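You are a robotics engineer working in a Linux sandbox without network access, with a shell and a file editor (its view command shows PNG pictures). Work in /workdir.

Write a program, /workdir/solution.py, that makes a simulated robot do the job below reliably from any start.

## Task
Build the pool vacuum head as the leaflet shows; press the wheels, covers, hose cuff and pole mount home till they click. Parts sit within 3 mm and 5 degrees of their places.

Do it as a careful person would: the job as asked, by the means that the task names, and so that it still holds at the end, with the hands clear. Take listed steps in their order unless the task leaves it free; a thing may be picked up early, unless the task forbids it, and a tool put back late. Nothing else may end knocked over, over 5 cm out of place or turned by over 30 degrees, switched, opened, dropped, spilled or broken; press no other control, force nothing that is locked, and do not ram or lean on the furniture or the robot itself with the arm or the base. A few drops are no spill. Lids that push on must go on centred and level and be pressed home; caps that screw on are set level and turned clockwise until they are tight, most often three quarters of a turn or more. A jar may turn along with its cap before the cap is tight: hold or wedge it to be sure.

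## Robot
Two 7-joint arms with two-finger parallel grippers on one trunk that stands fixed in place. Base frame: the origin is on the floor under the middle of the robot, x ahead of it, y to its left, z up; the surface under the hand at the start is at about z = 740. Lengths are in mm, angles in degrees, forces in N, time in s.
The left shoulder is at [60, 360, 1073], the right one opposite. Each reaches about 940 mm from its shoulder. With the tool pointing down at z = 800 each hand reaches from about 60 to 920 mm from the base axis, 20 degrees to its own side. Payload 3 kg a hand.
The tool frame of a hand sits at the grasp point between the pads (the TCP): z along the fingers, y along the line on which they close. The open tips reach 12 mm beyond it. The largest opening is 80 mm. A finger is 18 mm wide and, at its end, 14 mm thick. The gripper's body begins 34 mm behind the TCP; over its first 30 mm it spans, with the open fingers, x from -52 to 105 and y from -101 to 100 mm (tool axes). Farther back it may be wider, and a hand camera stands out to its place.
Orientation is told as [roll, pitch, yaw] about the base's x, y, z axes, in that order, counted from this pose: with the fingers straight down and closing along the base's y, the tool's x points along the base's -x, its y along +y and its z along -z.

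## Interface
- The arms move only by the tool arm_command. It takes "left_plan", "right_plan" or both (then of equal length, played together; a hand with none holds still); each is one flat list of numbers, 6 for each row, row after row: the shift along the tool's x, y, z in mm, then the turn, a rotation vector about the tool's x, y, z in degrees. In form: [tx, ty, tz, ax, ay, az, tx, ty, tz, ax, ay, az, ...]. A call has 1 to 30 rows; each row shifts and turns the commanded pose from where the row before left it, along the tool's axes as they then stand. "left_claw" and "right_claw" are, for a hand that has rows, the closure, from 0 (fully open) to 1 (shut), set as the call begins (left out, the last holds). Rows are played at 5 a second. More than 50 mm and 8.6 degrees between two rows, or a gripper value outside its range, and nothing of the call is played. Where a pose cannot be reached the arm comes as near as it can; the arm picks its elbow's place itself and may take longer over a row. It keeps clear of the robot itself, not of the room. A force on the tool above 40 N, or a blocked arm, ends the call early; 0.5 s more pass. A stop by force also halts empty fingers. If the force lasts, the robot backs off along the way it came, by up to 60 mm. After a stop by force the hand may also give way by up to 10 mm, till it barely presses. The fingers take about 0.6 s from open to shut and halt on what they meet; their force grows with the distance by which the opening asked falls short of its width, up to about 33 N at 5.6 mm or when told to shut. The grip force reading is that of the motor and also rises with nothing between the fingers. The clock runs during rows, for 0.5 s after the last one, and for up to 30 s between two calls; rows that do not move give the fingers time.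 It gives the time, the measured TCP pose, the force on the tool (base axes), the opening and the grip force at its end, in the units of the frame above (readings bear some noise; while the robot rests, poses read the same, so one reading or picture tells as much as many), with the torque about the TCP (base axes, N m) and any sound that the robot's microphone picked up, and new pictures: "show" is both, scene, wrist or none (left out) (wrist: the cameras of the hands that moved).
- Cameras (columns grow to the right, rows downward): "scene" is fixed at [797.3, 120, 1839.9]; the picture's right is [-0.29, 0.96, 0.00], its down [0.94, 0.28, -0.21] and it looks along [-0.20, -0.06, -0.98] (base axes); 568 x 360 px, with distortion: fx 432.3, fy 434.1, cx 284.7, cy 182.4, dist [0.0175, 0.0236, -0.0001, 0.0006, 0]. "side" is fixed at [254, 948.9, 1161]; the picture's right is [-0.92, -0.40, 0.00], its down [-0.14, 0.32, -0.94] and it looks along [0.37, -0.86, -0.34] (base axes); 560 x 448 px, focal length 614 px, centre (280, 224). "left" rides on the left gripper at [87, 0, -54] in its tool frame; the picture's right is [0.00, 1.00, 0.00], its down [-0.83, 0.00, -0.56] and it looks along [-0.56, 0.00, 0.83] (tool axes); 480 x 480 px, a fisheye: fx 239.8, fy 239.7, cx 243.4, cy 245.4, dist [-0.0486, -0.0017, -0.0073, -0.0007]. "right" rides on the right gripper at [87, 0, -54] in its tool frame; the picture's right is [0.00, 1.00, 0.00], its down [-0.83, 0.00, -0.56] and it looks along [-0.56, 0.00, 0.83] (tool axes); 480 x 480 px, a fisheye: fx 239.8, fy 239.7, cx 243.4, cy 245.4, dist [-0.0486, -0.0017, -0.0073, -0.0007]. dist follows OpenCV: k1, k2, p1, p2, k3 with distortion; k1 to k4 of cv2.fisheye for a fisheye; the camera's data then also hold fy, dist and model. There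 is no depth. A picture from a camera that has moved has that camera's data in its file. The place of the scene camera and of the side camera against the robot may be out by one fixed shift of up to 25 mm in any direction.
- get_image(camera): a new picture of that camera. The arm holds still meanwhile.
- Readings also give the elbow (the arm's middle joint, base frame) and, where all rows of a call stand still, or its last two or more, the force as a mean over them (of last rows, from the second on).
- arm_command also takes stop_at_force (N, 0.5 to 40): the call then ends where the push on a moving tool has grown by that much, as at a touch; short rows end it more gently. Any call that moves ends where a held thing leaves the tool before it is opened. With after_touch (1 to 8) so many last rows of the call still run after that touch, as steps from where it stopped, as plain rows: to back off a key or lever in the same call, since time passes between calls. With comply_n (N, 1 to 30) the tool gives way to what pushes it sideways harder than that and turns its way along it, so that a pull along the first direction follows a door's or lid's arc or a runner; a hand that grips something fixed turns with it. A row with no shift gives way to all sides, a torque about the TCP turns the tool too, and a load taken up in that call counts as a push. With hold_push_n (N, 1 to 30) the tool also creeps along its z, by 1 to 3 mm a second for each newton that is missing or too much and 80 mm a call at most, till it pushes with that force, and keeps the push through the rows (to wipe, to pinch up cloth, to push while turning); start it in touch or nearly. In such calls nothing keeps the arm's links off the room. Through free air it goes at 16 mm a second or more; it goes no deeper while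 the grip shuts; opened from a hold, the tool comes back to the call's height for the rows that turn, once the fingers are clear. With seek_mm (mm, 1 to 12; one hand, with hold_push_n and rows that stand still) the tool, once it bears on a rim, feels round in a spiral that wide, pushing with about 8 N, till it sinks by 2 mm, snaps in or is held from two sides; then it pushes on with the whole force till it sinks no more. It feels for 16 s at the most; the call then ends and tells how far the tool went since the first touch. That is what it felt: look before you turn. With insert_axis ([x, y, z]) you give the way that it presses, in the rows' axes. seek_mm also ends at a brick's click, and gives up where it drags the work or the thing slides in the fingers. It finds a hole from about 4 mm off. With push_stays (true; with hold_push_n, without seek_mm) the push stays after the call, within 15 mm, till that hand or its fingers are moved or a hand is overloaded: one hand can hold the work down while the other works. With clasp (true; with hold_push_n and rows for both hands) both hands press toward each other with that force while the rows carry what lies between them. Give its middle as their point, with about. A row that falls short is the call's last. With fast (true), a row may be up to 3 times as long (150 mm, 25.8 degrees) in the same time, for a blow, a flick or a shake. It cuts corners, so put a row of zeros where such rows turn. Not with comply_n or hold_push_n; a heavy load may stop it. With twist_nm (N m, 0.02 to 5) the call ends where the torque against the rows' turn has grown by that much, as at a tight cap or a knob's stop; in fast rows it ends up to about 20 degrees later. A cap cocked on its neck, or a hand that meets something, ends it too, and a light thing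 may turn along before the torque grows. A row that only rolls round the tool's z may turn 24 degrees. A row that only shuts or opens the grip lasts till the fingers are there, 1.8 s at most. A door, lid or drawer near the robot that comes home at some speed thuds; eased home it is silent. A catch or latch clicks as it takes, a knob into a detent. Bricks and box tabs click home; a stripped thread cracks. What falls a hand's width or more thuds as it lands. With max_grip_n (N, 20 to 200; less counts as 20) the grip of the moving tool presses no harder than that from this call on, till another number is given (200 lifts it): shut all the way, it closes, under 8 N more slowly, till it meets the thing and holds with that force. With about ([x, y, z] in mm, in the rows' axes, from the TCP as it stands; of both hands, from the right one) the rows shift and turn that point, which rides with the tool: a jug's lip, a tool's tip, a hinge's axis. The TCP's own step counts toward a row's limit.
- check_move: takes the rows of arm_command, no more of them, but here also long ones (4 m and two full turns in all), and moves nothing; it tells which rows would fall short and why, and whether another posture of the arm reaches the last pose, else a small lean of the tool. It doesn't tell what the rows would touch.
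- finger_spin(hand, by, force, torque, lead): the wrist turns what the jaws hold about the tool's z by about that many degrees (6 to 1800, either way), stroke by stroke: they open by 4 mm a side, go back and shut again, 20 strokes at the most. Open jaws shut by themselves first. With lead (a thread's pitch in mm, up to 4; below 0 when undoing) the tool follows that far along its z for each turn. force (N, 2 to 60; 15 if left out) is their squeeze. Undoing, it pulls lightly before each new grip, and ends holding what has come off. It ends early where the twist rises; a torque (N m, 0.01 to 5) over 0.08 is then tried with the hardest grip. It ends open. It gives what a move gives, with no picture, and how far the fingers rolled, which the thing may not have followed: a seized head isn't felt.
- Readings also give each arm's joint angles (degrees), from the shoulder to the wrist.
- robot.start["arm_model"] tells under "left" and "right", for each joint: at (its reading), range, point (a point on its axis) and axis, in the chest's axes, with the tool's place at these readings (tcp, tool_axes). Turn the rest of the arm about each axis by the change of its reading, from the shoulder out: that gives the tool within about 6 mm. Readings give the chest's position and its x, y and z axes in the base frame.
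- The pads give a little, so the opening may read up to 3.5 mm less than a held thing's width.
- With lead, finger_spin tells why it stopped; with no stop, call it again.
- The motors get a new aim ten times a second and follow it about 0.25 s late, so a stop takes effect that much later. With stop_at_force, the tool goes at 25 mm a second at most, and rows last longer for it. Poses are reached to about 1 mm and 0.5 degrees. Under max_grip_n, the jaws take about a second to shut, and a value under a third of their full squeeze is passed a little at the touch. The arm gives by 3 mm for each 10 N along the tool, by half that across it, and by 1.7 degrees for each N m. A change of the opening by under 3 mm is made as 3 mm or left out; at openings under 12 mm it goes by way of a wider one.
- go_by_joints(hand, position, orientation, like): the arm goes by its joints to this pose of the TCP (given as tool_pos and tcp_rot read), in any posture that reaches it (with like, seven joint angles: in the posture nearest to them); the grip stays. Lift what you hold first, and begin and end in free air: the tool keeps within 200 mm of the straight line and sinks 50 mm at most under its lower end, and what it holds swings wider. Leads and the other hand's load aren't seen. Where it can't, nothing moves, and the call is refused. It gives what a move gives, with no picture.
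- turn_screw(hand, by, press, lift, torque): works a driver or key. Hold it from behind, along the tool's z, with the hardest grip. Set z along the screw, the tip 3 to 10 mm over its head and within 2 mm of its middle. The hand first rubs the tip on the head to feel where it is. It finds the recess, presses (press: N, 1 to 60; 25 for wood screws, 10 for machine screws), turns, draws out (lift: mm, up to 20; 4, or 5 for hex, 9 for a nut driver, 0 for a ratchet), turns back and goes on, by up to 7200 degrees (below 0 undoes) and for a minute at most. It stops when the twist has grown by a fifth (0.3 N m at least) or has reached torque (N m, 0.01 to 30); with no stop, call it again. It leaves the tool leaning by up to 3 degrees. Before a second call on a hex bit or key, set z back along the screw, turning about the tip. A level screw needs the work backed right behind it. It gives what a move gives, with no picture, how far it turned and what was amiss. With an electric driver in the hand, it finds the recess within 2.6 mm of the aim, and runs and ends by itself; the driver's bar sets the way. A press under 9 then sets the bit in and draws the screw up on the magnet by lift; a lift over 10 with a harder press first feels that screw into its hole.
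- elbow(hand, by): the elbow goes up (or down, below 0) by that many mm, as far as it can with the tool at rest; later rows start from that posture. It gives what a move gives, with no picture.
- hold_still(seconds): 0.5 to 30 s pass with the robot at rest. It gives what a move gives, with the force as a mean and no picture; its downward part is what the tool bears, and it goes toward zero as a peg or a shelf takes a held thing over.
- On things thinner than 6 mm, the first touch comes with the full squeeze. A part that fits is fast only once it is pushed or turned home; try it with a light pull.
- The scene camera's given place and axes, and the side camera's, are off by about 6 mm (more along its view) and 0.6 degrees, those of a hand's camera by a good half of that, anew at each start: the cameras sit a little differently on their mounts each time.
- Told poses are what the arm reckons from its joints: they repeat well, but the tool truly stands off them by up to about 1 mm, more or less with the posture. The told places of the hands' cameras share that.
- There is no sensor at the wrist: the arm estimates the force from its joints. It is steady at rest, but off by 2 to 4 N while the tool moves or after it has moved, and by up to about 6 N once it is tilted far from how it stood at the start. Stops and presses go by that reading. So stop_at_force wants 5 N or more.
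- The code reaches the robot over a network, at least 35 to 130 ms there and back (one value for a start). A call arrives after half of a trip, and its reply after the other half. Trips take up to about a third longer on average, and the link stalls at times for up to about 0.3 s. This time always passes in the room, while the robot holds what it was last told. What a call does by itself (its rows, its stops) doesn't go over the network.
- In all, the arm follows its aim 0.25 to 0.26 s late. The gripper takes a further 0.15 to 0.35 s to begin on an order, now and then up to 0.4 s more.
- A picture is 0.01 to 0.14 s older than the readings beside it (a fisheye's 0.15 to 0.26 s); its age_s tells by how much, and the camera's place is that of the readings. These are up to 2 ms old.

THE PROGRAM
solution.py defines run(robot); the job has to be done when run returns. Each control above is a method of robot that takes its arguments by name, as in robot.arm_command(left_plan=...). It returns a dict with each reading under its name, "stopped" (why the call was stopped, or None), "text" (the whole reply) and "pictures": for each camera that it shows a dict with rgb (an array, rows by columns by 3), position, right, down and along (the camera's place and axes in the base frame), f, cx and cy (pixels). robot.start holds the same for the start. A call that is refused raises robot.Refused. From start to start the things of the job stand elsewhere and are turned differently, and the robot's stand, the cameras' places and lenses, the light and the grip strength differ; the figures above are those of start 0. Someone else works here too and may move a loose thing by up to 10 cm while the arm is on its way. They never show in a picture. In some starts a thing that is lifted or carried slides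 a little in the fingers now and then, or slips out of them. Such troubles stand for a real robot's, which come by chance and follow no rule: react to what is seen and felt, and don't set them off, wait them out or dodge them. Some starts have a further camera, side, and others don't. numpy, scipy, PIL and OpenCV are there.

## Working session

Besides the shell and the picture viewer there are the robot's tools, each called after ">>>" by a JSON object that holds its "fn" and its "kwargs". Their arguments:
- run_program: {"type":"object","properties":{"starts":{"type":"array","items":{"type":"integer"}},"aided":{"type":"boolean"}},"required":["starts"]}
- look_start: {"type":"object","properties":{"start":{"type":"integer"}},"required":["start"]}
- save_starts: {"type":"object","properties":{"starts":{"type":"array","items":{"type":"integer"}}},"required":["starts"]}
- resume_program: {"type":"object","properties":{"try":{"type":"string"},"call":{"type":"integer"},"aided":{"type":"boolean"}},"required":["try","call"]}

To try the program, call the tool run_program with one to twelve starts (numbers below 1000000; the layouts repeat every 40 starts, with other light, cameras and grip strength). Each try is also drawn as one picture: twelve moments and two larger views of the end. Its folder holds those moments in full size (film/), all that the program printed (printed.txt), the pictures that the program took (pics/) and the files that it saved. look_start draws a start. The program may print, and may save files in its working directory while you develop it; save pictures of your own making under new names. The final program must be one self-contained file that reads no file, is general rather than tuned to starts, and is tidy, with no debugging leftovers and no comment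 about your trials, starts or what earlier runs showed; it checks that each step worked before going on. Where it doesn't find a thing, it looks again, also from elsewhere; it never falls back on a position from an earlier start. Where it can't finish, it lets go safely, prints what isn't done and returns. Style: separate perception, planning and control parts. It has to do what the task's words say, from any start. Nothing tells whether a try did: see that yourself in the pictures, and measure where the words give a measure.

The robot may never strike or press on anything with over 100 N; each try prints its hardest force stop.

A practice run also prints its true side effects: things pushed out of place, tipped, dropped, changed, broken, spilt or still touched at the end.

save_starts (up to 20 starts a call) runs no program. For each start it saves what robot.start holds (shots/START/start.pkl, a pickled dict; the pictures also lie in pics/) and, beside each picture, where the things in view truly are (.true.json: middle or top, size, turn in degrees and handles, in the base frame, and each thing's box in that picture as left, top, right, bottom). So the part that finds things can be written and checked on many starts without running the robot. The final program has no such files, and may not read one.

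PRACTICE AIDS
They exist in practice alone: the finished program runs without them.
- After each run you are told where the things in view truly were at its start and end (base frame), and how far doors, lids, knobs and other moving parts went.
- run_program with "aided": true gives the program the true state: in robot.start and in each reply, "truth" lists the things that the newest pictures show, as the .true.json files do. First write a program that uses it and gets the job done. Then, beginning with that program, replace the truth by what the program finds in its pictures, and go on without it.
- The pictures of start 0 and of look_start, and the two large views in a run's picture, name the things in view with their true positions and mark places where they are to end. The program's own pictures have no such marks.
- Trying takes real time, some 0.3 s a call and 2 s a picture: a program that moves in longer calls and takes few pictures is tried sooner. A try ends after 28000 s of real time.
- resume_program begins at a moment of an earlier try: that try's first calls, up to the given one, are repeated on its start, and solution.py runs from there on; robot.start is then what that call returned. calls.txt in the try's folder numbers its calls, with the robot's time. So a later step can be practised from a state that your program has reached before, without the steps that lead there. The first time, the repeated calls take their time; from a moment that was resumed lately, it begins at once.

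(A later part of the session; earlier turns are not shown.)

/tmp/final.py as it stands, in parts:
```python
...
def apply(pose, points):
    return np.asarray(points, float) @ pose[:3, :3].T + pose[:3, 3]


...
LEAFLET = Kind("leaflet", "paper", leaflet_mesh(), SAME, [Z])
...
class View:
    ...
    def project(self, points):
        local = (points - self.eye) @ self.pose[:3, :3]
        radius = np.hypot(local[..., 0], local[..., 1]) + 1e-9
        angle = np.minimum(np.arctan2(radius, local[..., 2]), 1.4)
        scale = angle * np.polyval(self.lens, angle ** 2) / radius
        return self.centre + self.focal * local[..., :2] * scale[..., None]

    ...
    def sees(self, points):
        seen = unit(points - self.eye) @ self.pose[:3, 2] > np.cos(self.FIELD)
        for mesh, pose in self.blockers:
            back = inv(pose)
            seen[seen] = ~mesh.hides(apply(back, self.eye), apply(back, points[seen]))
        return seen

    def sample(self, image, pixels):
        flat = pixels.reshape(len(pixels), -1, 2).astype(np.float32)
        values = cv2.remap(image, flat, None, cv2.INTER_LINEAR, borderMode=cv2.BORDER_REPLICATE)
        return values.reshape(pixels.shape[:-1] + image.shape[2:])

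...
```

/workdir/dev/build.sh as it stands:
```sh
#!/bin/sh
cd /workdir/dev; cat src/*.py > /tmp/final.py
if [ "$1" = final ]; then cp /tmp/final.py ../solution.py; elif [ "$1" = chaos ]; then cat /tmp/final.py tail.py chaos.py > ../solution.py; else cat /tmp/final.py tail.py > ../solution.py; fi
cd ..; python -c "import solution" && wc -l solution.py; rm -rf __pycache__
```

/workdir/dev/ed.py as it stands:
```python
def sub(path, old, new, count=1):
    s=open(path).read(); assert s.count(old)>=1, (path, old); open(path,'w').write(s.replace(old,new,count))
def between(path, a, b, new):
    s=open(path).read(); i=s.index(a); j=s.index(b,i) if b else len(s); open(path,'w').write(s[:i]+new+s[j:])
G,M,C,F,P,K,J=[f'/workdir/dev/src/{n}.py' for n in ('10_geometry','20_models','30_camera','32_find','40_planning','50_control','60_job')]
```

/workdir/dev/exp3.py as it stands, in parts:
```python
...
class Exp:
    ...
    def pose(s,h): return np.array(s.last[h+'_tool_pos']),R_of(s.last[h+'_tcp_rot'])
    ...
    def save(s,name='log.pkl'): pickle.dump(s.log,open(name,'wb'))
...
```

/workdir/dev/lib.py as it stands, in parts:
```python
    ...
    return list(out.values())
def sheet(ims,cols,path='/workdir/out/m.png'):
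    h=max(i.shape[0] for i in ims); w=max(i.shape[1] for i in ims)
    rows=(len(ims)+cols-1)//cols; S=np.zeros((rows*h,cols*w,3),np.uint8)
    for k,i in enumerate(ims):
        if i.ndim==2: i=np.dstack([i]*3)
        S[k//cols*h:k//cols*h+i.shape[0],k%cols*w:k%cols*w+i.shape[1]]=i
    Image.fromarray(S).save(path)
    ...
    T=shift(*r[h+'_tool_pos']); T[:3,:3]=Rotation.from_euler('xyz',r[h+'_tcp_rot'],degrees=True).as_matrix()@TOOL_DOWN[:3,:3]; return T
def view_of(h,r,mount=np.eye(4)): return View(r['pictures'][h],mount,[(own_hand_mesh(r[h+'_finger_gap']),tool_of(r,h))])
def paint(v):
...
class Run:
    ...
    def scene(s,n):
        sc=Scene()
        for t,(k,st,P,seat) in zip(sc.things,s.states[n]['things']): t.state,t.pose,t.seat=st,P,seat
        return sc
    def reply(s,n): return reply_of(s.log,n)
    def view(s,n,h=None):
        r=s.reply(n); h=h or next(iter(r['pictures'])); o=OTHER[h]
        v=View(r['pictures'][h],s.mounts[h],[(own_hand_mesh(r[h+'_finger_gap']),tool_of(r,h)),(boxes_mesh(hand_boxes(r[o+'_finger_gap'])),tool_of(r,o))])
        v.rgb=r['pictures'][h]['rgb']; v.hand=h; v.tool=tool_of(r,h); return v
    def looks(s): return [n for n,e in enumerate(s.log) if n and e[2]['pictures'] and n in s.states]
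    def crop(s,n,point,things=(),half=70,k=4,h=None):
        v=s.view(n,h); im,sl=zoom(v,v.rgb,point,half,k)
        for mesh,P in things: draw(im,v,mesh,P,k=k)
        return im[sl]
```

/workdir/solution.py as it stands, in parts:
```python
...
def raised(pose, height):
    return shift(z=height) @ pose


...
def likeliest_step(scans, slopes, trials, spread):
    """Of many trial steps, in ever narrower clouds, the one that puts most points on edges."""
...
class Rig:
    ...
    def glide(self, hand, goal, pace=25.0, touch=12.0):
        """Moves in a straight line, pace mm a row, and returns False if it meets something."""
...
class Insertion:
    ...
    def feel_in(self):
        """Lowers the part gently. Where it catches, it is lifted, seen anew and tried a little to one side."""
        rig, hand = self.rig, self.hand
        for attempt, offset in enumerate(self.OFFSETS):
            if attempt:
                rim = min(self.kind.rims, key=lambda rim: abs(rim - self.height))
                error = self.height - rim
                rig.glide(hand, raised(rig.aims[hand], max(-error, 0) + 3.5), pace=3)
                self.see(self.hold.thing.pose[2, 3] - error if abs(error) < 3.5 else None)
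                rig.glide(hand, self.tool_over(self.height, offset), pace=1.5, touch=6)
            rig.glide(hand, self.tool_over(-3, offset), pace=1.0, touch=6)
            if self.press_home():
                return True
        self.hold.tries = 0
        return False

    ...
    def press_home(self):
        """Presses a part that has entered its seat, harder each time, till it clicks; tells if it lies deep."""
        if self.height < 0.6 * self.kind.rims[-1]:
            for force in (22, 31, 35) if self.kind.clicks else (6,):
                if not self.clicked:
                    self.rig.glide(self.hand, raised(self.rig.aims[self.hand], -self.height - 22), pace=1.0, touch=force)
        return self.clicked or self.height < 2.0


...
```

>>> {"fn": "run_program", "kwargs": {"starts": [160,167,168,169,170,171,172,173]}}

```text
start 160: the program ran to its end; ended at 2347 s after 955 calls; force stops 0; side effects: none; picture: runs/028_start160/film.png
truly, at the start (base frame, mm): vacuum head body middle [721.0, 123.0, 755.0], turned 83.0 degrees; ballast weight middle [470.0, 209.0, 748.0], turned -133.0 degrees; ballast weight middle [791.0, -93.0, 748.0], turned -148.0 degrees; ballast weight middle [540.0, 108.0, 748.0], turned -157.0 degrees; ballast weight middle [566.0, -139.0, 748.0], turned -87.0 degrees; wheel middle [527.0, 448.0, 754.0], turned -145.0 degrees; wheel middle [550.0, 308.0, 754.0], turned -8.0 degrees; wheel middle [547.0, 182.0, 754.0], turned 8.0 degrees; wheel middle [626.0, 507.0, 754.0], turned -163.0 degrees; weight cover middle [692.0, -309.0, 750.0], turned -175.0 degrees; weight cover middle [605.0, -246.0, 750.0], turned 162.0 degrees; hose cuff middle [703.0, 533.0, 761.0], turned 48.0 degrees; pole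 mount middle [778.0, 366.0, 754.0], turned -121.0 degrees; wheel holder middle [665.0, 365.0, 758.0], turned -92.0 degrees; leaflet middle [951.0, 154.0, 873.0], turned -88.0 degrees
truly, at the end (base frame, mm): vacuum head body middle [728.0, 121.0, 755.0], turned 84.0 degrees; ballast weight middle [769.0, 185.0, 761.0], turned 84.0 degrees; ballast weight middle [688.0, 57.0, 761.0], turned -95.0 degrees; ballast weight middle [756.0, 50.0, 761.0], turned -96.0 degrees; ballast weight middle [701.0, 192.0, 761.0], turned 84.0 degrees; wheel middle [694.0, 247.0, 763.0], turned -95.0 degrees; wheel middle [670.0, 4.0, 763.0], turned 84.0 degrees; wheel middle [786.0, 238.0, 763.0], turned -96.0 degrees; wheel middle [762.0, -5.0, 763.0], turned 84.0 degrees; weight cover middle [722.0, 54.0, 763.0], turned -96.0 degrees; weight cover middle [735.0, 189.0, 763.0], turned -96.0 degrees; hose cuff middle [754.0, 119.0, 783.0], turned -74.0 degrees; pole mount middle [684.0, 125.0, 803.0], turned 85.0 degrees
The vacuum head is built.

start 167: the program ran to its end; ended at 1765 s after 771 calls; force stops 0; side effects: none; picture: runs/028_start167/film.png
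truly, at the start (base frame, mm): vacuum head body middle [597.0, 14.0, 755.0], turned -87.0 degrees; ballast weight middle [381.0, -222.0, 748.0], turned -47.0 degrees; ballast weight middle [463.0, -14.0, 748.0], turned -155.0 degrees; ballast weight middle [753.0, 4.0, 748.0], turned 67.0 degrees; ballast weight middle [768.0, -138.0, 748.0], turned 66.0 degrees; wheel middle [747.0, 82.0, 754.0], turned -45.0 degrees; wheel middle [460.0, 369.0, 754.0], turned -163.0 degrees; wheel middle [742.0, 172.0, 754.0], turned -108.0 degrees; wheel middle [581.0, 443.0, 754.0], turned 117.0 degrees; weight cover middle [564.0, -240.0, 750.0], turned 66.0 degrees; weight cover middle [528.0, -338.0, 750.0], turned 73.0 degrees; hose cuff middle [444.0, 184.0, 761.0], turned 166.0 degrees; pole mount middle [823.0, 319.0, 754.0], turned -34.0 degrees; wheel holder middle [590.0, 305.0, 758.0], turned -90.0 degrees; leaflet middle [941.0, -20.0, 873.0], turned -96.0 degrees
truly, at the end (base frame, mm): vacuum head body middle [597.0, 14.0, 755.0], turned -86.0 degrees; ballast weight middle [560.0, 79.0, 761.0], turned 94.0 degrees; ballast weight middle [568.0, -55.0, 761.0], turned -87.0 degrees; ballast weight middle [635.0, -51.0, 761.0], turned -86.0 degrees; ballast weight middle [626.0, 84.0, 761.0], turned -86.0 degrees; wheel middle [635.0, 139.0, 763.0], turned 94.0 degrees; wheel middle [544.0, 133.0, 763.0], turned -86.0 degrees; wheel middle [559.0, -110.0, 763.0], turned -86.0 degrees; wheel middle [651.0, -105.0, 763.0], turned 93.0 degrees; weight cover middle [593.0, 82.0, 763.0], turned -86.0 degrees; weight cover middle [602.0, -54.0, 763.0], turned 94.0 degrees; hose cuff middle [571.0, 13.0, 783.0], turned -40.0 degrees; pole mount middle [641.0,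 17.0, 803.0], turned -86.0 degrees; wheel holder middle [590.0, 305.0, 758.0], turned -90.0 degrees
The vacuum head is built.

start 168: the program ran to its end; ended at 1836 s after 810 calls; force stops 0; side effects: none; picture: runs/028_start168/film.png
truly, at the start (base frame, mm): vacuum head body middle [610.0, 0.0, 755.0], turned -90.0 degrees; ballast weight middle [597.0, -505.0, 748.0], turned 131.0 degrees; ballast weight middle [406.0, -130.0, 748.0], turned -34.0 degrees; ballast weight middle [571.0, -316.0, 748.0], turned 96.0 degrees; ballast weight middle [565.0, -440.0, 748.0], turned 81.0 degrees; wheel middle [409.0, 68.0, 754.0], turned 86.0 degrees; wheel middle [450.0, 240.0, 754.0], turned -76.0 degrees; wheel middle [529.0, 371.0, 754.0], turned -177.0 degrees; wheel middle [423.0, -36.0, 754.0], turned 171.0 degrees; weight cover middle [710.0, -343.0, 750.0], turned -81.0 degrees; weight cover middle [769.0, -210.0, 750.0], turned -174.0 degrees; hose cuff middle [822.0, 274.0, 761.0], turned -116.0 degrees; pole mount middle [778.0, 142.0, 754.0], turned 33.0 degrees; wheel holder middle [590.0, 255.0, 758.0], turned -90.0 degrees
truly, at the end (base frame, mm): vacuum head body middle [609.0, 0.0, 755.0], turned -90.0 degrees; ballast weight middle [576.0, 67.0, 761.0], turned 90.0 degrees; ballast weight middle [575.0, -67.0, 761.0], turned 90.0 degrees; ballast weight middle [642.0, 67.0, 761.0], turned 90.0 degrees; ballast weight middle [642.0, -69.0, 761.0], turned 90.0 degrees; wheel middle [563.0, -122.0, 763.0], turned -90.0 degrees; wheel middle [564.0, 122.0, 763.0], turned -90.0 degrees; wheel middle [655.0, -122.0, 763.0], turned -90.0 degrees; wheel middle [656.0, 122.0, 763.0], turned -90.0 degrees; weight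 cover middle [609.0, -68.0, 763.0], turned -90.0 degrees; weight cover middle [610.0, 68.0, 763.0], turned -90.0 degrees; hose cuff middle [583.0, 0.0, 783.0], turned -3.0 degrees; pole mount middle [653.0, 0.0, 803.0], turned -90.0 degrees
The vacuum head is built.

start 169: the program ran to its end; ended at 1622 s after 728 calls; force stops 0; side effects: none; picture: runs/028_start169/film.png
truly, at the start (base frame, mm): vacuum head body middle [431.0, 166.0, 755.0], turned -178.0 degrees; ballast weight middle [634.0, 102.0, 748.0], turned -168.0 degrees; ballast weight middle [726.0, 62.0, 748.0], turned -57.0 degrees; ballast weight middle [730.0, 150.0, 748.0], turned 79.0 degrees; ballast weight middle [645.0, -88.0, 748.0], turned -16.0 degrees; wheel middle [770.0, 378.0, 754.0], turned -38.0 degrees; wheel middle [578.0, 536.0, 754.0], turned -3.0 degrees; wheel middle [668.0, 283.0, 754.0], turned 140.0 degrees; wheel middle [739.0, 242.0, 754.0], turned -151.0 degrees; weight cover middle [483.0, -30.0, 750.0], turned -165.0 degrees; weight cover middle [494.0, -226.0, 750.0], turned 66.0 degrees; hose cuff middle [431.0, 391.0, 761.0], turned 176.0 degrees; pole mount middle [740.0, 483.0, 754.0], turned -164.0 degrees; wheel holder middle [590.0, 405.0, 758.0], turned -90.0 degrees
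truly, at the end (base frame, mm): vacuum head body middle [434.0, 167.0, 755.0], turned -178.0 degrees; ballast weight middle [365.0, 200.0, 761.0], turned 1.0 degrees; ballast weight middle [500.0, 202.0, 761.0], turned 2.0 degrees; ballast weight middle [502.0, 136.0, 761.0], turned -178.0 degrees; ballast weight middle [367.0, 132.0, 761.0], turned -179.0 degrees; wheel middle [557.0, 125.0, 763.0], turned -178.0 degrees; wheel middle [311.0, 210.0, 763.0], turned -178.0 degrees; wheel middle [554.0, 217.0, 763.0], turned -178.0 degrees; wheel middle [313.0, 118.0, 763.0], turned -178.0 degrees; weight cover middle [366.0, 165.0, 763.0], turned 2.0 degrees; weight cover middle [502.0, 169.0, 763.0], turned -178.0 degrees; hose cuff middle [433.0, 193.0, 783.0], turned 107.0 degrees; pole mount middle [435.0, 123.0, 803.0], turned -179.0 degrees; wheel holder middle [590.0, 405.0, 758.0], turned -90.0 degrees
The vacuum head is built.

start 170: the program ran to its end; ended at 994 s after 446 calls; force stops 1, the hardest at 40 N; side effects: none; picture: runs/028_start170/film.png
truly, at the start (base frame, mm): vacuum head body middle [662.0, 56.0, 755.0], turned -91.0 degrees; ballast weight middle [689.0, -198.0, 748.0], turned 69.0 degrees; ballast weight middle [504.0, -78.0, 748.0], turned -157.0 degrees; ballast weight middle [784.0, 16.0, 748.0], turned -159.0 degrees; ballast weight middle [674.0, -140.0, 748.0], turned 74.0 degrees; wheel middle [645.0, 413.0, 754.0], turned -82.0 degrees; wheel middle [771.0, 399.0, 754.0], turned 33.0 degrees; wheel middle [515.0, 37.0, 754.0], turned 152.0 degrees; wheel middle [760.0, 256.0, 754.0], turned -156.0 degrees; weight cover middle [668.0, -440.0, 750.0], turned -90.0 degrees; weight cover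 middle [778.0, -327.0, 750.0], turned -51.0 degrees; hose cuff middle [872.0, 453.0, 761.0], turned -7.0 degrees; pole mount middle [513.0, 194.0, 754.0], turned -24.0 degrees; wheel holder middle [640.0, 305.0, 758.0], turned -90.0 degrees
truly, at the end (base frame, mm): vacuum head body middle [662.0, 56.0, 755.0], turned -92.0 degrees; ballast weight middle [692.0, -12.0, 761.0], turned 88.0 degrees; ballast weight middle [698.0, 122.0, 761.0], turned 88.0 degrees; ballast weight middle [631.0, 125.0, 761.0], turned 88.0 degrees; ballast weight middle [625.0, -10.0, 761.0], turned 88.0 degrees; wheel middle [612.0, -64.0, 763.0], turned 88.0 degrees; wheel middle [704.0, -67.0, 763.0], turned -92.0 degrees; wheel middle [711.0, 177.0, 763.0], turned -92.0 degrees; wheel middle [619.0, 179.0, 763.0], turned -92.0 degrees; weight cover middle [664.0, 124.0, 763.0], turned 88.0 degrees; weight cover middle [659.0, -12.0, 763.0], turned -92.0 degrees; hose cuff middle [636.0, 57.0, 783.0], turned -2.0 degrees; pole mount middle [705.0, 55.0, 803.0], turned -92.0 degrees
The vacuum head is built.

start 171: the program ran to its end; ended at 1004 s after 452 calls; force stops 0; side effects: none; picture: runs/028_start171/film.png
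truly, at the start (base frame, mm): vacuum head body middle [601.0, 10.0, 755.0], turned -92.0 degrees; ballast weight middle [623.0, -246.0, 748.0], turned -18.0 degrees; ballast weight middle [477.0, -198.0, 748.0], turned -106.0 degrees; ballast weight middle [816.0, -254.0, 748.0], turned 179.0 degrees; ballast weight middle [731.0, -129.0, 748.0], turned -49.0 degrees; wheel middle [383.0, 204.0, 754.0], turned 62.0 degrees; wheel middle [756.0, 109.0, 754.0], turned 146.0 degrees; wheel middle [759.0, 217.0, 754.0], turned 31.0 degrees; wheel middle [438.0, 300.0, 754.0], turned -32.0 degrees; weight cover middle [728.0, -422.0, 750.0], turned -80.0 degrees; weight cover middle [482.0, -320.0, 750.0], turned 2.0 degrees; hose cuff middle [731.0, -40.0, 761.0], turned -87.0 degrees; pole mount middle [713.0, 430.0, 754.0], turned -152.0 degrees; wheel holder middle [590.0, 305.0, 758.0], turned -90.0 degrees; leaflet middle [938.0, 25.0, 873.0], turned -81.0 degrees
truly, at the end (base frame, mm): vacuum head body middle [606.0, 7.0, 755.0], turned -92.0 degrees; ballast weight middle [570.0, -59.0, 761.0], turned 88.0 degrees; ballast weight middle [575.0, 77.0, 761.0], turned -92.0 degrees; ballast weight middle [637.0, -61.0, 761.0], turned -92.0 degrees; ballast weight middle [642.0, 74.0, 761.0], turned 88.0 degrees; wheel middle [657.0, 127.0, 763.0], turned 88.0 degrees; wheel middle [556.0, -113.0, 763.0], turned 88.0 degrees; wheel middle [648.0, -116.0, 763.0], turned -92.0 degrees; wheel middle [565.0, 131.0, 763.0], turned 88.0 degrees; weight cover middle [604.0, -61.0, 763.0], turned 88.0 degrees; weight cover middle [609.0, 75.0, 763.0], turned -92.0 degrees; hose cuff middle [581.0, 8.0, 783.0], turned 88.0 degrees; pole mount middle [650.0, 6.0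, 803.0], turned -92.0 degrees; wheel holder middle [590.0, 305.0, 758.0], turned -90.0 degrees
The vacuum head is built.

start 172: the program ran to its end; ended at 1686 s after 751 calls; force stops 0; side effects: none; picture: runs/028_start172/film.png
truly, at the start (base frame, mm): vacuum head body middle [591.0, 53.0, 755.0], turned -90.0 degrees; ballast weight middle [565.0, -345.0, 748.0], turned 164.0 degrees; ballast weight middle [723.0, -99.0, 748.0], turned -145.0 degrees; ballast weight middle [390.0, -53.0, 748.0], turned -73.0 degrees; ballast weight middle [724.0, -15.0, 748.0], turned -102.0 degrees; wheel middle [590.0, 437.0, 754.0], turned -36.0 degrees; wheel middle [712.0, 410.0, 754.0], turned -114.0 degrees; wheel middle [858.0, 257.0, 754.0], turned -49.0 degrees; wheel middle [779.0, 336.0, 754.0], turned 57.0 degrees; weight cover middle [481.0, -201.0, 750.0], turned 159.0 degrees; weight cover middle [682.0, -310.0, 750.0], turned 46.0 degrees; hose cuff middle [425.0, 399.0, 761.0], turned -32.0 degrees; pole mount middle [819.0, 441.0, 754.0], turned -149.0 degrees; wheel holder middle [590.0, 305.0, 758.0], turned -90.0 degrees; leaflet middle [887.0, -70.0, 873.0], turned -87.0 degrees
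truly, at the end (base frame, mm): vacuum head body middle [574.0, 70.0, 755.0], turned -70.0 degrees; ballast weight middle [629.0, 17.0, 761.0], turned -69.0 degrees; ballast weight middle [520.0, 122.0, 761.0], turned -70.0 degrees; ballast weight middle [583.0, 145.0, 761.0], turned -70.0 degrees; ballast weight middle [567.0, -6.0, 761.0], turned 111.0 degrees; wheel middle [489.0, 168.0, 763.0], turned 111.0 degrees; wheel middle [574.0, -61.0, 763.0], turned -70.0 degrees; wheel middle [575.0, 200.0, 763.0], turned 110.0 degrees; wheel middle [660.0, -29.0, 763.0], turned 110.0 degrees; weight cover middle [598.0, 6.0, 763.0], turned 110.0 degrees; weight cover middle [551.0, 133.0, 763.0], turned 110.0 degrees; hose cuff middle [550.0, 61.0, 783.0], turned 124.0 degrees; pole mount middle [616.0, 85.0, 803.0], turned 111.0 degrees; wheel holder middle [590.0, 305.0, 758.0], turned -90.0 degrees
The vacuum head is built.

start 173: the program ran to its end; ended at 1701 s after 729 calls; force stops 0; side effects: none; picture: runs/028_start173/film.png
truly, at the start (base frame, mm): vacuum head body middle [476.0, 97.0, 755.0], turned 91.0 degrees; ballast weight middle [710.0, 117.0, 748.0], turned -132.0 degrees; ballast weight middle [681.0, -7.0, 748.0], turned -149.0 degrees; ballast weight middle [809.0, 130.0, 748.0], turned 94.0 degrees; ballast weight middle [615.0, -32.0, 748.0], turned 3.0 degrees; wheel middle [687.0, 210.0, 754.0], turned 60.0 degrees; wheel middle [503.0, 366.0, 754.0], turned 129.0 degrees; wheel middle [572.0, 492.0, 754.0], turned 63.0 degrees; wheel middle [905.0, 456.0, 754.0], turned 173.0 degrees; weight cover middle [825.0, -207.0, 750.0], turned -41.0 degrees; weight cover middle [600.0, -330.0, 750.0], turned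 -79.0 degrees; hose cuff middle [774.0, -45.0, 761.0], turned 134.0 degrees; pole mount middle [713.0, 484.0, 754.0], turned 9.0 degrees; wheel holder middle [640.0, 355.0, 758.0], turned -90.0 degrees
truly, at the end (base frame, mm): vacuum head body middle [477.0, 97.0, 755.0], turned 91.0 degrees; ballast weight middle [508.0, 165.0, 761.0], turned -89.0 degrees; ballast weight middle [511.0, 30.0, 761.0], turned -89.0 degrees; ballast weight middle [444.0, 27.0, 761.0], turned 91.0 degrees; ballast weight middle [441.0, 165.0, 761.0], turned 91.0 degrees; wheel middle [433.0, -26.0, 763.0], turned -89.0 degrees; wheel middle [525.0, -24.0, 763.0], turned 92.0 degrees; wheel middle [520.0, 220.0, 763.0], turned 91.0 degrees; wheel middle [428.0, 218.0, 763.0], turned -89.0 degrees; weight cover middle [478.0, 29.0, 763.0], turned 91.0 degrees; weight cover middle [475.0, 165.0, 763.0], turned 91.0 degrees; hose cuff middle [503.0, 97.0, 783.0], turned 53.0 degrees; pole mount middle [433.0, 96.0, 803.0], turned -89.0 degrees
The vacuum head is built.
```

```bash
cd /workdir/dev; python rep2.py 028 | cut -c1-700; awk '/follow body/ {d=$(NF); sub("deg","",d); if (d+0>1.5) print}' ../runs/028_start172/trace.txt | cut -c1-160; grep -n "find body" ../runs/028_start172/trace.txt | cut -c1-160
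```

```text
===== 028_start160
cx2 ins PRESS ! cx2 ins SLIP heldup cx2 ins PRESS ! cx2 ins PRESS ! cx2 ins PRESS ! c ins 
#250 DROP weight: notfree gonex4 R down c ins 
#331 DROP weight: R down c ins 
#366 DROP weight: R down c ins sits cx2 ins sits cx2 ins sits cx2 ins 
#521 DROP weight: cx2 ins sitsx5 c ins 
#578 DROP cover: heldupx2 missed gonex2 nowhere sitsx4 c ins 
#674 DROP cover: gonex2 R down sitsx4 notfree sitsx4 c ins PRESS ! sitsx2 cx2 ins PRESS ! cx2 ins notseated c ins ! cx2 ins nogo ins nogo ins PRESS !
===== 028_start167
cx2 ins PRESS ! cx2 ins ! cx2 ins PRESS ! cx2 ins PRESS ! c ins 
#211 DROP weight: cx2 ins sits c ins 
#267 DROP weight: c ins 
#283 DROP weight: cx2 ins 
#313 DROP weight: notfree R down cx3 ins sits cx3 ins nogo ins nogo ins sits R down c ins sitsx5 c ins PRESS ! sitsx2 c ins PRESS ! cx2 ins 
#627 DROP hose cuff: gone c ins PRESS ! cx2 ins 
#699 DROP pole mount: cx3 ins PRESS !
===== 028_start168
cx2 ins PRESS ! cx2 ins PRESS ! cx2 ins PRESS ! cx2 ins SLIP cx2 ins PRESS ! c ins 
#252 DROP weight: cx4 ins sits c ins 
#335 DROP weight: cx4 ins sits c ins 
#418 DROP weight: cx4 ins sits c ins 
#503 DROP weight: cx2 ins sitsx5 c ins 
#564 DROP cover: c down sitsx4 c ins 
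#604 DROP cover: R down sitsx4 cx2 ins PRESS ! sitsx2 cx2 ins PRESS ! cx2 ins PRESS ! cx2 ins PRESS !
===== 028_start169
cx2 ins PRESS ! cx2 ins ! cx2 ins PRESS ! cx2 ins PRESS ! c ins 
#197 DROP weight: cx4 ins sits c ins 
#275 DROP weight: R down c ins 
#311 DROP weight: cx2 ins sits c ins 
#368 DROP weight: cx4 ins sits c ins sitsx5 c ins 
#475 DROP cover: c down SLIP sitsx4 c ins 
#512 DROP cover: R down sitsx4 cx2 ins PRESS ! sitsx2 gone sitsx2 cx2 ins PRESS ! cx2 ins PRESS ! cx2 ins PRESS !
===== 028_start170
cx2 ins PRESS ! cx2 ins PRESS ! cx2 ins PRESS ! cx2 ins PRESS ! c ins sits c ins sits c ins sits c ins sitsx5 c ins PRESS ! sitsx2 c ins PRESS ! cx2 ins PRESS ! cx2 ins PRESS !
===== 028_start171
cx2 ins ! cx2 ins ! cx2 ins PRESS ! gone cx2 ins ! c ins sits c ins sits c ins sits c ins sitsx5 c ins PRESS ! sitsx2 c ins PRESS ! cx2 ins PRESS ! cx2 ins PRESS !
===== 028_start172
cx2 ins ! cx2 ins PRESS ! cx2 ins ! cx2 ins PRESS ! c ins 
#208 DROP weight: cx4 ins sits c ins 
#294 DROP weight: cx2 ins sits c ins 
#350 DROP weight: c SLIP R down c ins sits c SLIP c ins 
#442 DROP weight: notfree cx4 ins sitsx5 c ins 
#538 DROP cover: R down sitsx4 c ins 
#580 DROP cover: R down sitsx4 c ins PRESS ! sitsx2 c ins PRESS ! cx2 ins PRESS ! cx2 ins PRESS !
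===== 028_start173
cx2 ins ! gone cx2 ins ! cx2 ins PRESS ! gonex3 cx2 ins ! c ins 
#225 DROP weight: c ins sits c ins 
#264 DROP weight: notfreex3 R down c ins sits c ins 
#339 DROP weight: cx4 ins sits c ins 
#421 DROP weight: cx4 ins sitsx5 c ins PRESS ! sitsx2 notfree sitsx2 c ins PRESS ! cx2 ins 
#592 DROP hose cuff: cx2 ins PRESS ! cx2 ins 
#659 DROP pole mount: c down cx2 ins PRESS !
1:  40.0 #26     find body 1  ['body 596 53 739 up 0.0 -0.0 1.0 q0.59']
5:  69.2 #39     find body 1  ['body 591 53 740 up 0.0 0.0 1.0 q0.82']
345:1361.4 #603    find body 1  ['body 575 72 740 up -0.0 0.0 1.0 q0.77']
```

```bash
cd /workdir/dev; sed -n 322,350p ../runs/028_start172/trace.txt | cut -c1-230
```

```text
1283.1 #572    follow cover 1 True q1.00 481.5 -201.0 749.7 d 0.2 1.0 -1.0 0.2deg 
1283.1 #572    follow cover 1 True q1.00 481.5 -201.0 749.7 d -0.0 -0.0 0.0 0.0deg 
1286.4 #574    follow cover 1 True q0.95 481.6 -201.0 750.3 d 0.1 -0.0 0.6 0.1deg 
1286.4 #574    follow cover 2 True q0.96 481.5 -201.0 750.1 d -0.0 0.0 -0.1 0.0deg 
1291.9 #577    closed right 481.7 -201.3 757.2  w 33 lean 0 gap 31.8 off 0.2 -0.0 0.9 -0.0 -0.0 0.0
1295.4 #578 INSERT right seat 1 cost 0.7 lean 0
1300.2 #580 SETBACK CHAOS drop of cover
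1300.2 #580 LOOKFOR cover
1306.9 #582    follow body 1 True q0.64 593.2 52.5 740.2 d -0.4 -0.8 0.2 0.1deg 
1312.2 #584    follow body 1 True q0.65 593.9 52.6 739.9 d 0.6 0.1 -0.2 0.0deg 
1312.2 #584    find cover 1 thorough ['cover 577 1 771 up -0.6 -0.0 0.8 q0.64']
1312.2 #584 PICK cover left cost 37.3
1326.8 #588    follow cover 1 True q0.85 578.0 2.0 769.6 d 0.5 1.3 -0.9 0.3deg 
1326.8 #588    follow cover 1 True q0.86 578.0 2.0 769.5 d -0.0 -0.0 -0.1 0.2deg 
1326.8 #588    follow body 1 True q0.80 593.7 53.7 740.0 d -0.1 1.1 0.1 0.1deg 
1330.4 #590    follow cover 1 True q0.96 577.9 2.4 770.4 d -0.1 0.4 0.8 0.3deg 
1330.4 #590    follow cover 2 True q0.69 577.9 2.3 770.7 d -0.0 -0.1 0.4 1.0deg 
1330.4 #590    follow body 1 True q0.78 593.8 54.0 740.1 d 0.1 0.3 0.1 0.0deg 
1336.5 #593    closed left 565.3 3.3 779.8 ROUGH w 52 lean 21 gap 36.0 off 0.5 -1.1 -1.0 0.3 -0.1 1.0
1340.1 #594 SETDOWN left
1350.4 #598    glide left STOP {'pace': 1.5, 'touch': 6} to goal -0.4 0.8 -8.0 part in body 233.5 -194.8 13.7
1355.3 #600 LOOKFOR cover
1361.4 #603    follow body 1 False q0.14 593.8 54.0 740.1 d 0.0 0.0 0.0 0.0deg 
1361.4 #603    find body 1  ['body 575 72 740 up -0.0 0.0 1.0 q0.77']
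1361.4 #603    find cover 1  ['cover 406 -184 749 up 0.1 0.0 1.0 q0.89']
1375.5 #608    follow body 2 True q0.81 574.6 72.7 740.3 d -0.1 0.5 0.2 0.2deg 
1375.5 #608    sits True q0.66 -0.0 1.2 -0.4 0.5 7.5 0.1
1375.5 #608    sits True q0.68 0.1 0.5 0.8 1.8 2.9 0.9
1375.5 #608    sits True q0.71 -0.4 0.2 0.3 -0.4 4.8 0.3
```

```bash
cd /workdir/dev; cat > t.py <<'E'
from lib import *
R=Run('028_start171'); sc=R.scene(39); Lf=sc.leaflet.pose
# rectify the leaflet's front face from the best survey view
u=np.linspace(-215,215,1100); s=np.linspace(0,1,780)
a=np.array([0,0,0.]); 
best=None
sec=np.array([[-98,0],[54,265]])
for sign in (1,-1):
    pass
faces=[]
tri=LEAFLET.mesh.corners
top=tri[tri[:,2]>200].mean(0); feet=[tri[(tri[:,2]<1)&(tri[:,1]*sg>50)].mean(0) for sg in (1,-1)]
foot=min(feet,key=lambda p:apply(Lf,p)[0])
P=apply(Lf,(top*(1-s[:,None,None])+foot*s[:,None,None])+u[None,:,None]*X*np.sign(-Lf[1,0]))
vs=[R.view(n) for n in R.looks() if n<=39]
v=max(vs,key=lambda v:v.sees(P[::40,::40].reshape(-1,3)).mean()/np.linalg.norm(v.eye-P[390,550])**0.5)
im=v.sample(v.rgb,v.project(P))
ims=[np.uint8(np.clip(im*1.4,0,255))]
L=R.looks()[-8:]
row=[]
for n in L:
    sc=R.scene(n); p=sc.things[-1]
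    for h in R.reply(n)['pictures']:
        row.append(cv2.resize(np.uint8(np.clip(R.crop(n,p.pose[:3,3],half=110,k=2,h=h)*1.9,0,255)),(366,366)))
row=row[-6:]
S=np.vstack([ims[0][:,:1098],np.hstack(row[:3]),np.hstack(row[3:])]); Image.fromarray(S).save('/workdir/out/m.png')
E
python t.py
```

```text
(no output)
```

View /workdir/out/m.png

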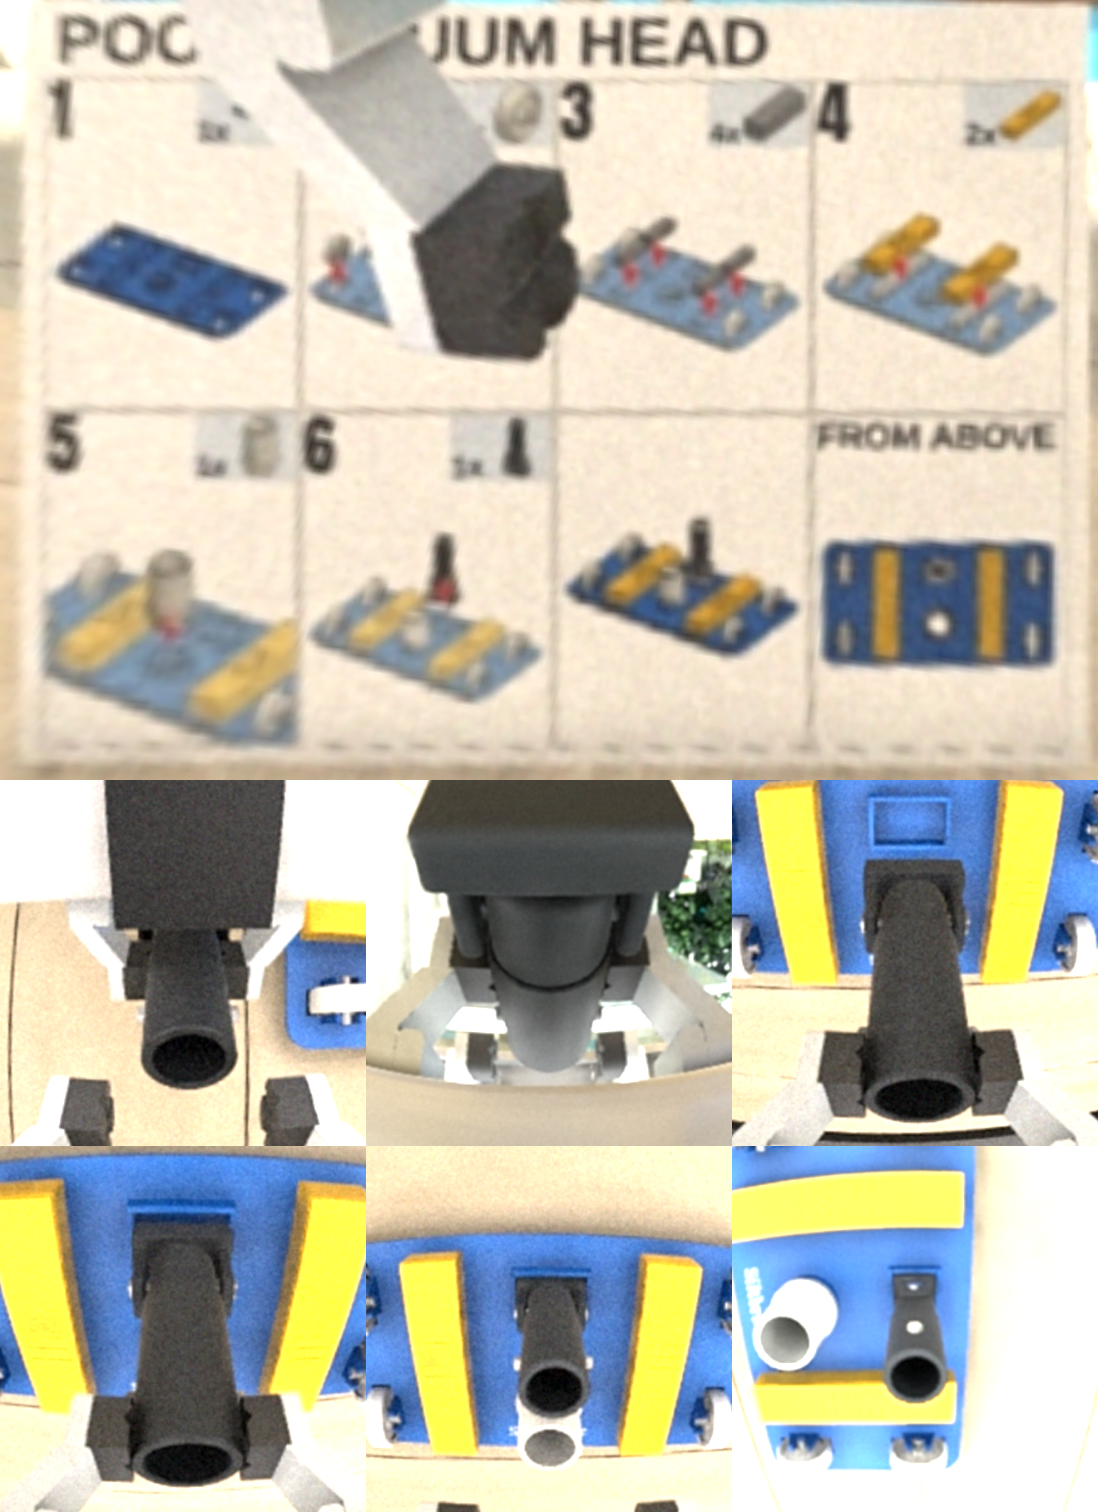

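```bash
cd /workdir/dev; rm -rf /tmp/src_028; cp -r src /tmp/src_028; ./build.sh final; cd ..; grep -n -i -E "open\(|pickle|debug|trace|chaos|truth|start [0-9]|trial|TODO" solution.py; awk 'length>120' solution.py | wc -l; python -m pyflakes solution.py 2>&1 | head; md5sum solution.py
```

```text
2161 solution.py
599:    trials = np.random.default_rng(0).normal(size=(1500, 6)) * np.linspace(0, 1.5, 1500)[:, None]
612:            change = likeliest_step(scans, slopes, trials, spread)
623:def likeliest_step(scans, slopes, trials, spread):
624:    """Of many trial steps, in ever narrower clouds, the one that puts most points on edges."""
627:        steps = centre + scale * trials * spread
1
python3.13: No module named pyflakes
6681626cb020fb9c1e1b24c107b18852  solution.py
```

```bash
cd /workdir; awk 'length>120 {print FILENAME": "FNR": "$0}' dev/src/*.py; python - <<'E'
import ast,re,collections
src=open('/workdir/solution.py').read(); tree=ast.parse(src)
names=collections.Counter(re.findall(r'[A-Za-z_]\w*',src))
defs=[n.name for n in ast.walk(tree) if isinstance(n,(ast.FunctionDef,ast.ClassDef))]
defs+=[t.id for n in ast.walk(tree) if isinstance(n,ast.Assign) for t in n.targets if isinstance(t,ast.Name)]
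defs+=[a.asname or a.name for n in ast.walk(tree) if isinstance(n,(ast.Import,ast.ImportFrom)) for a in n.names]
print('used once:',sorted({d for d in defs if names[d]==1}))
for f in ast.walk(tree):
    if isinstance(f,ast.FunctionDef):
        st={n.id for n in ast.walk(f) if isinstance(n,ast.Name) and isinstance(n.ctx,ast.Store)}|{a.arg for a in f.args.args}
        ld={n.id for n in ast.walk(f) if isinstance(n,ast.Name) and isinstance(n.ctx,ast.Load)}
        u=st-ld-{'_','self'}
        if u: print(f.name,u)
E
```

```text
dev/src/50_control.py: 270:                     self.rig.glide(self.hand, raised(self.rig.aims[self.hand], -self.height - 22), pace=1.0, touch=force)
used once: ['run']
```

```bash
cd /workdir/dev; cat > t.py <<'E'
exec(open('ed.py').read())
sub(K,'''        if self.height < 0.6 * self.kind.rims[-1]:
            for force in (22, 31, 35) if self.kind.clicks else (6,):
                if not self.clicked:
                    self.rig.glide(self.hand, raised(self.rig.aims[self.hand], -self.height - 22), pace=1.0, touch=force)
''','''        rig, hand = self.rig, self.hand
        if self.height < 0.6 * self.kind.rims[-1]:
            for force in (22, 31, 35) if self.kind.clicks else (6,):
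                if not self.clicked:
                    rig.glide(hand, raised(rig.aims[hand], -self.height - 22), pace=1.0, touch=force)
''')
sub(C,'''    trials = np.random''','''    guesses = np.random''')
sub(C,'likeliest_step(scans, slopes, trials, spread)','likeliest_step(scans, slopes, guesses, spread)',2)
sub(C,'Of many trial steps,','Of many guessed steps,')
sub(C,'scale * trials * spread','scale * guesses * spread')
E
python t.py; ./build.sh final; grep -c trial ../solution.py; awk 'length>120' ../solution.py | wc -l; rm -rf /tmp/src_028; cp -r src /tmp/src_029; md5sum ../solution.py
```

```text
2162 solution.py
0
0
3738f576c315f41940ffd3654342d829  ../solution.py
```

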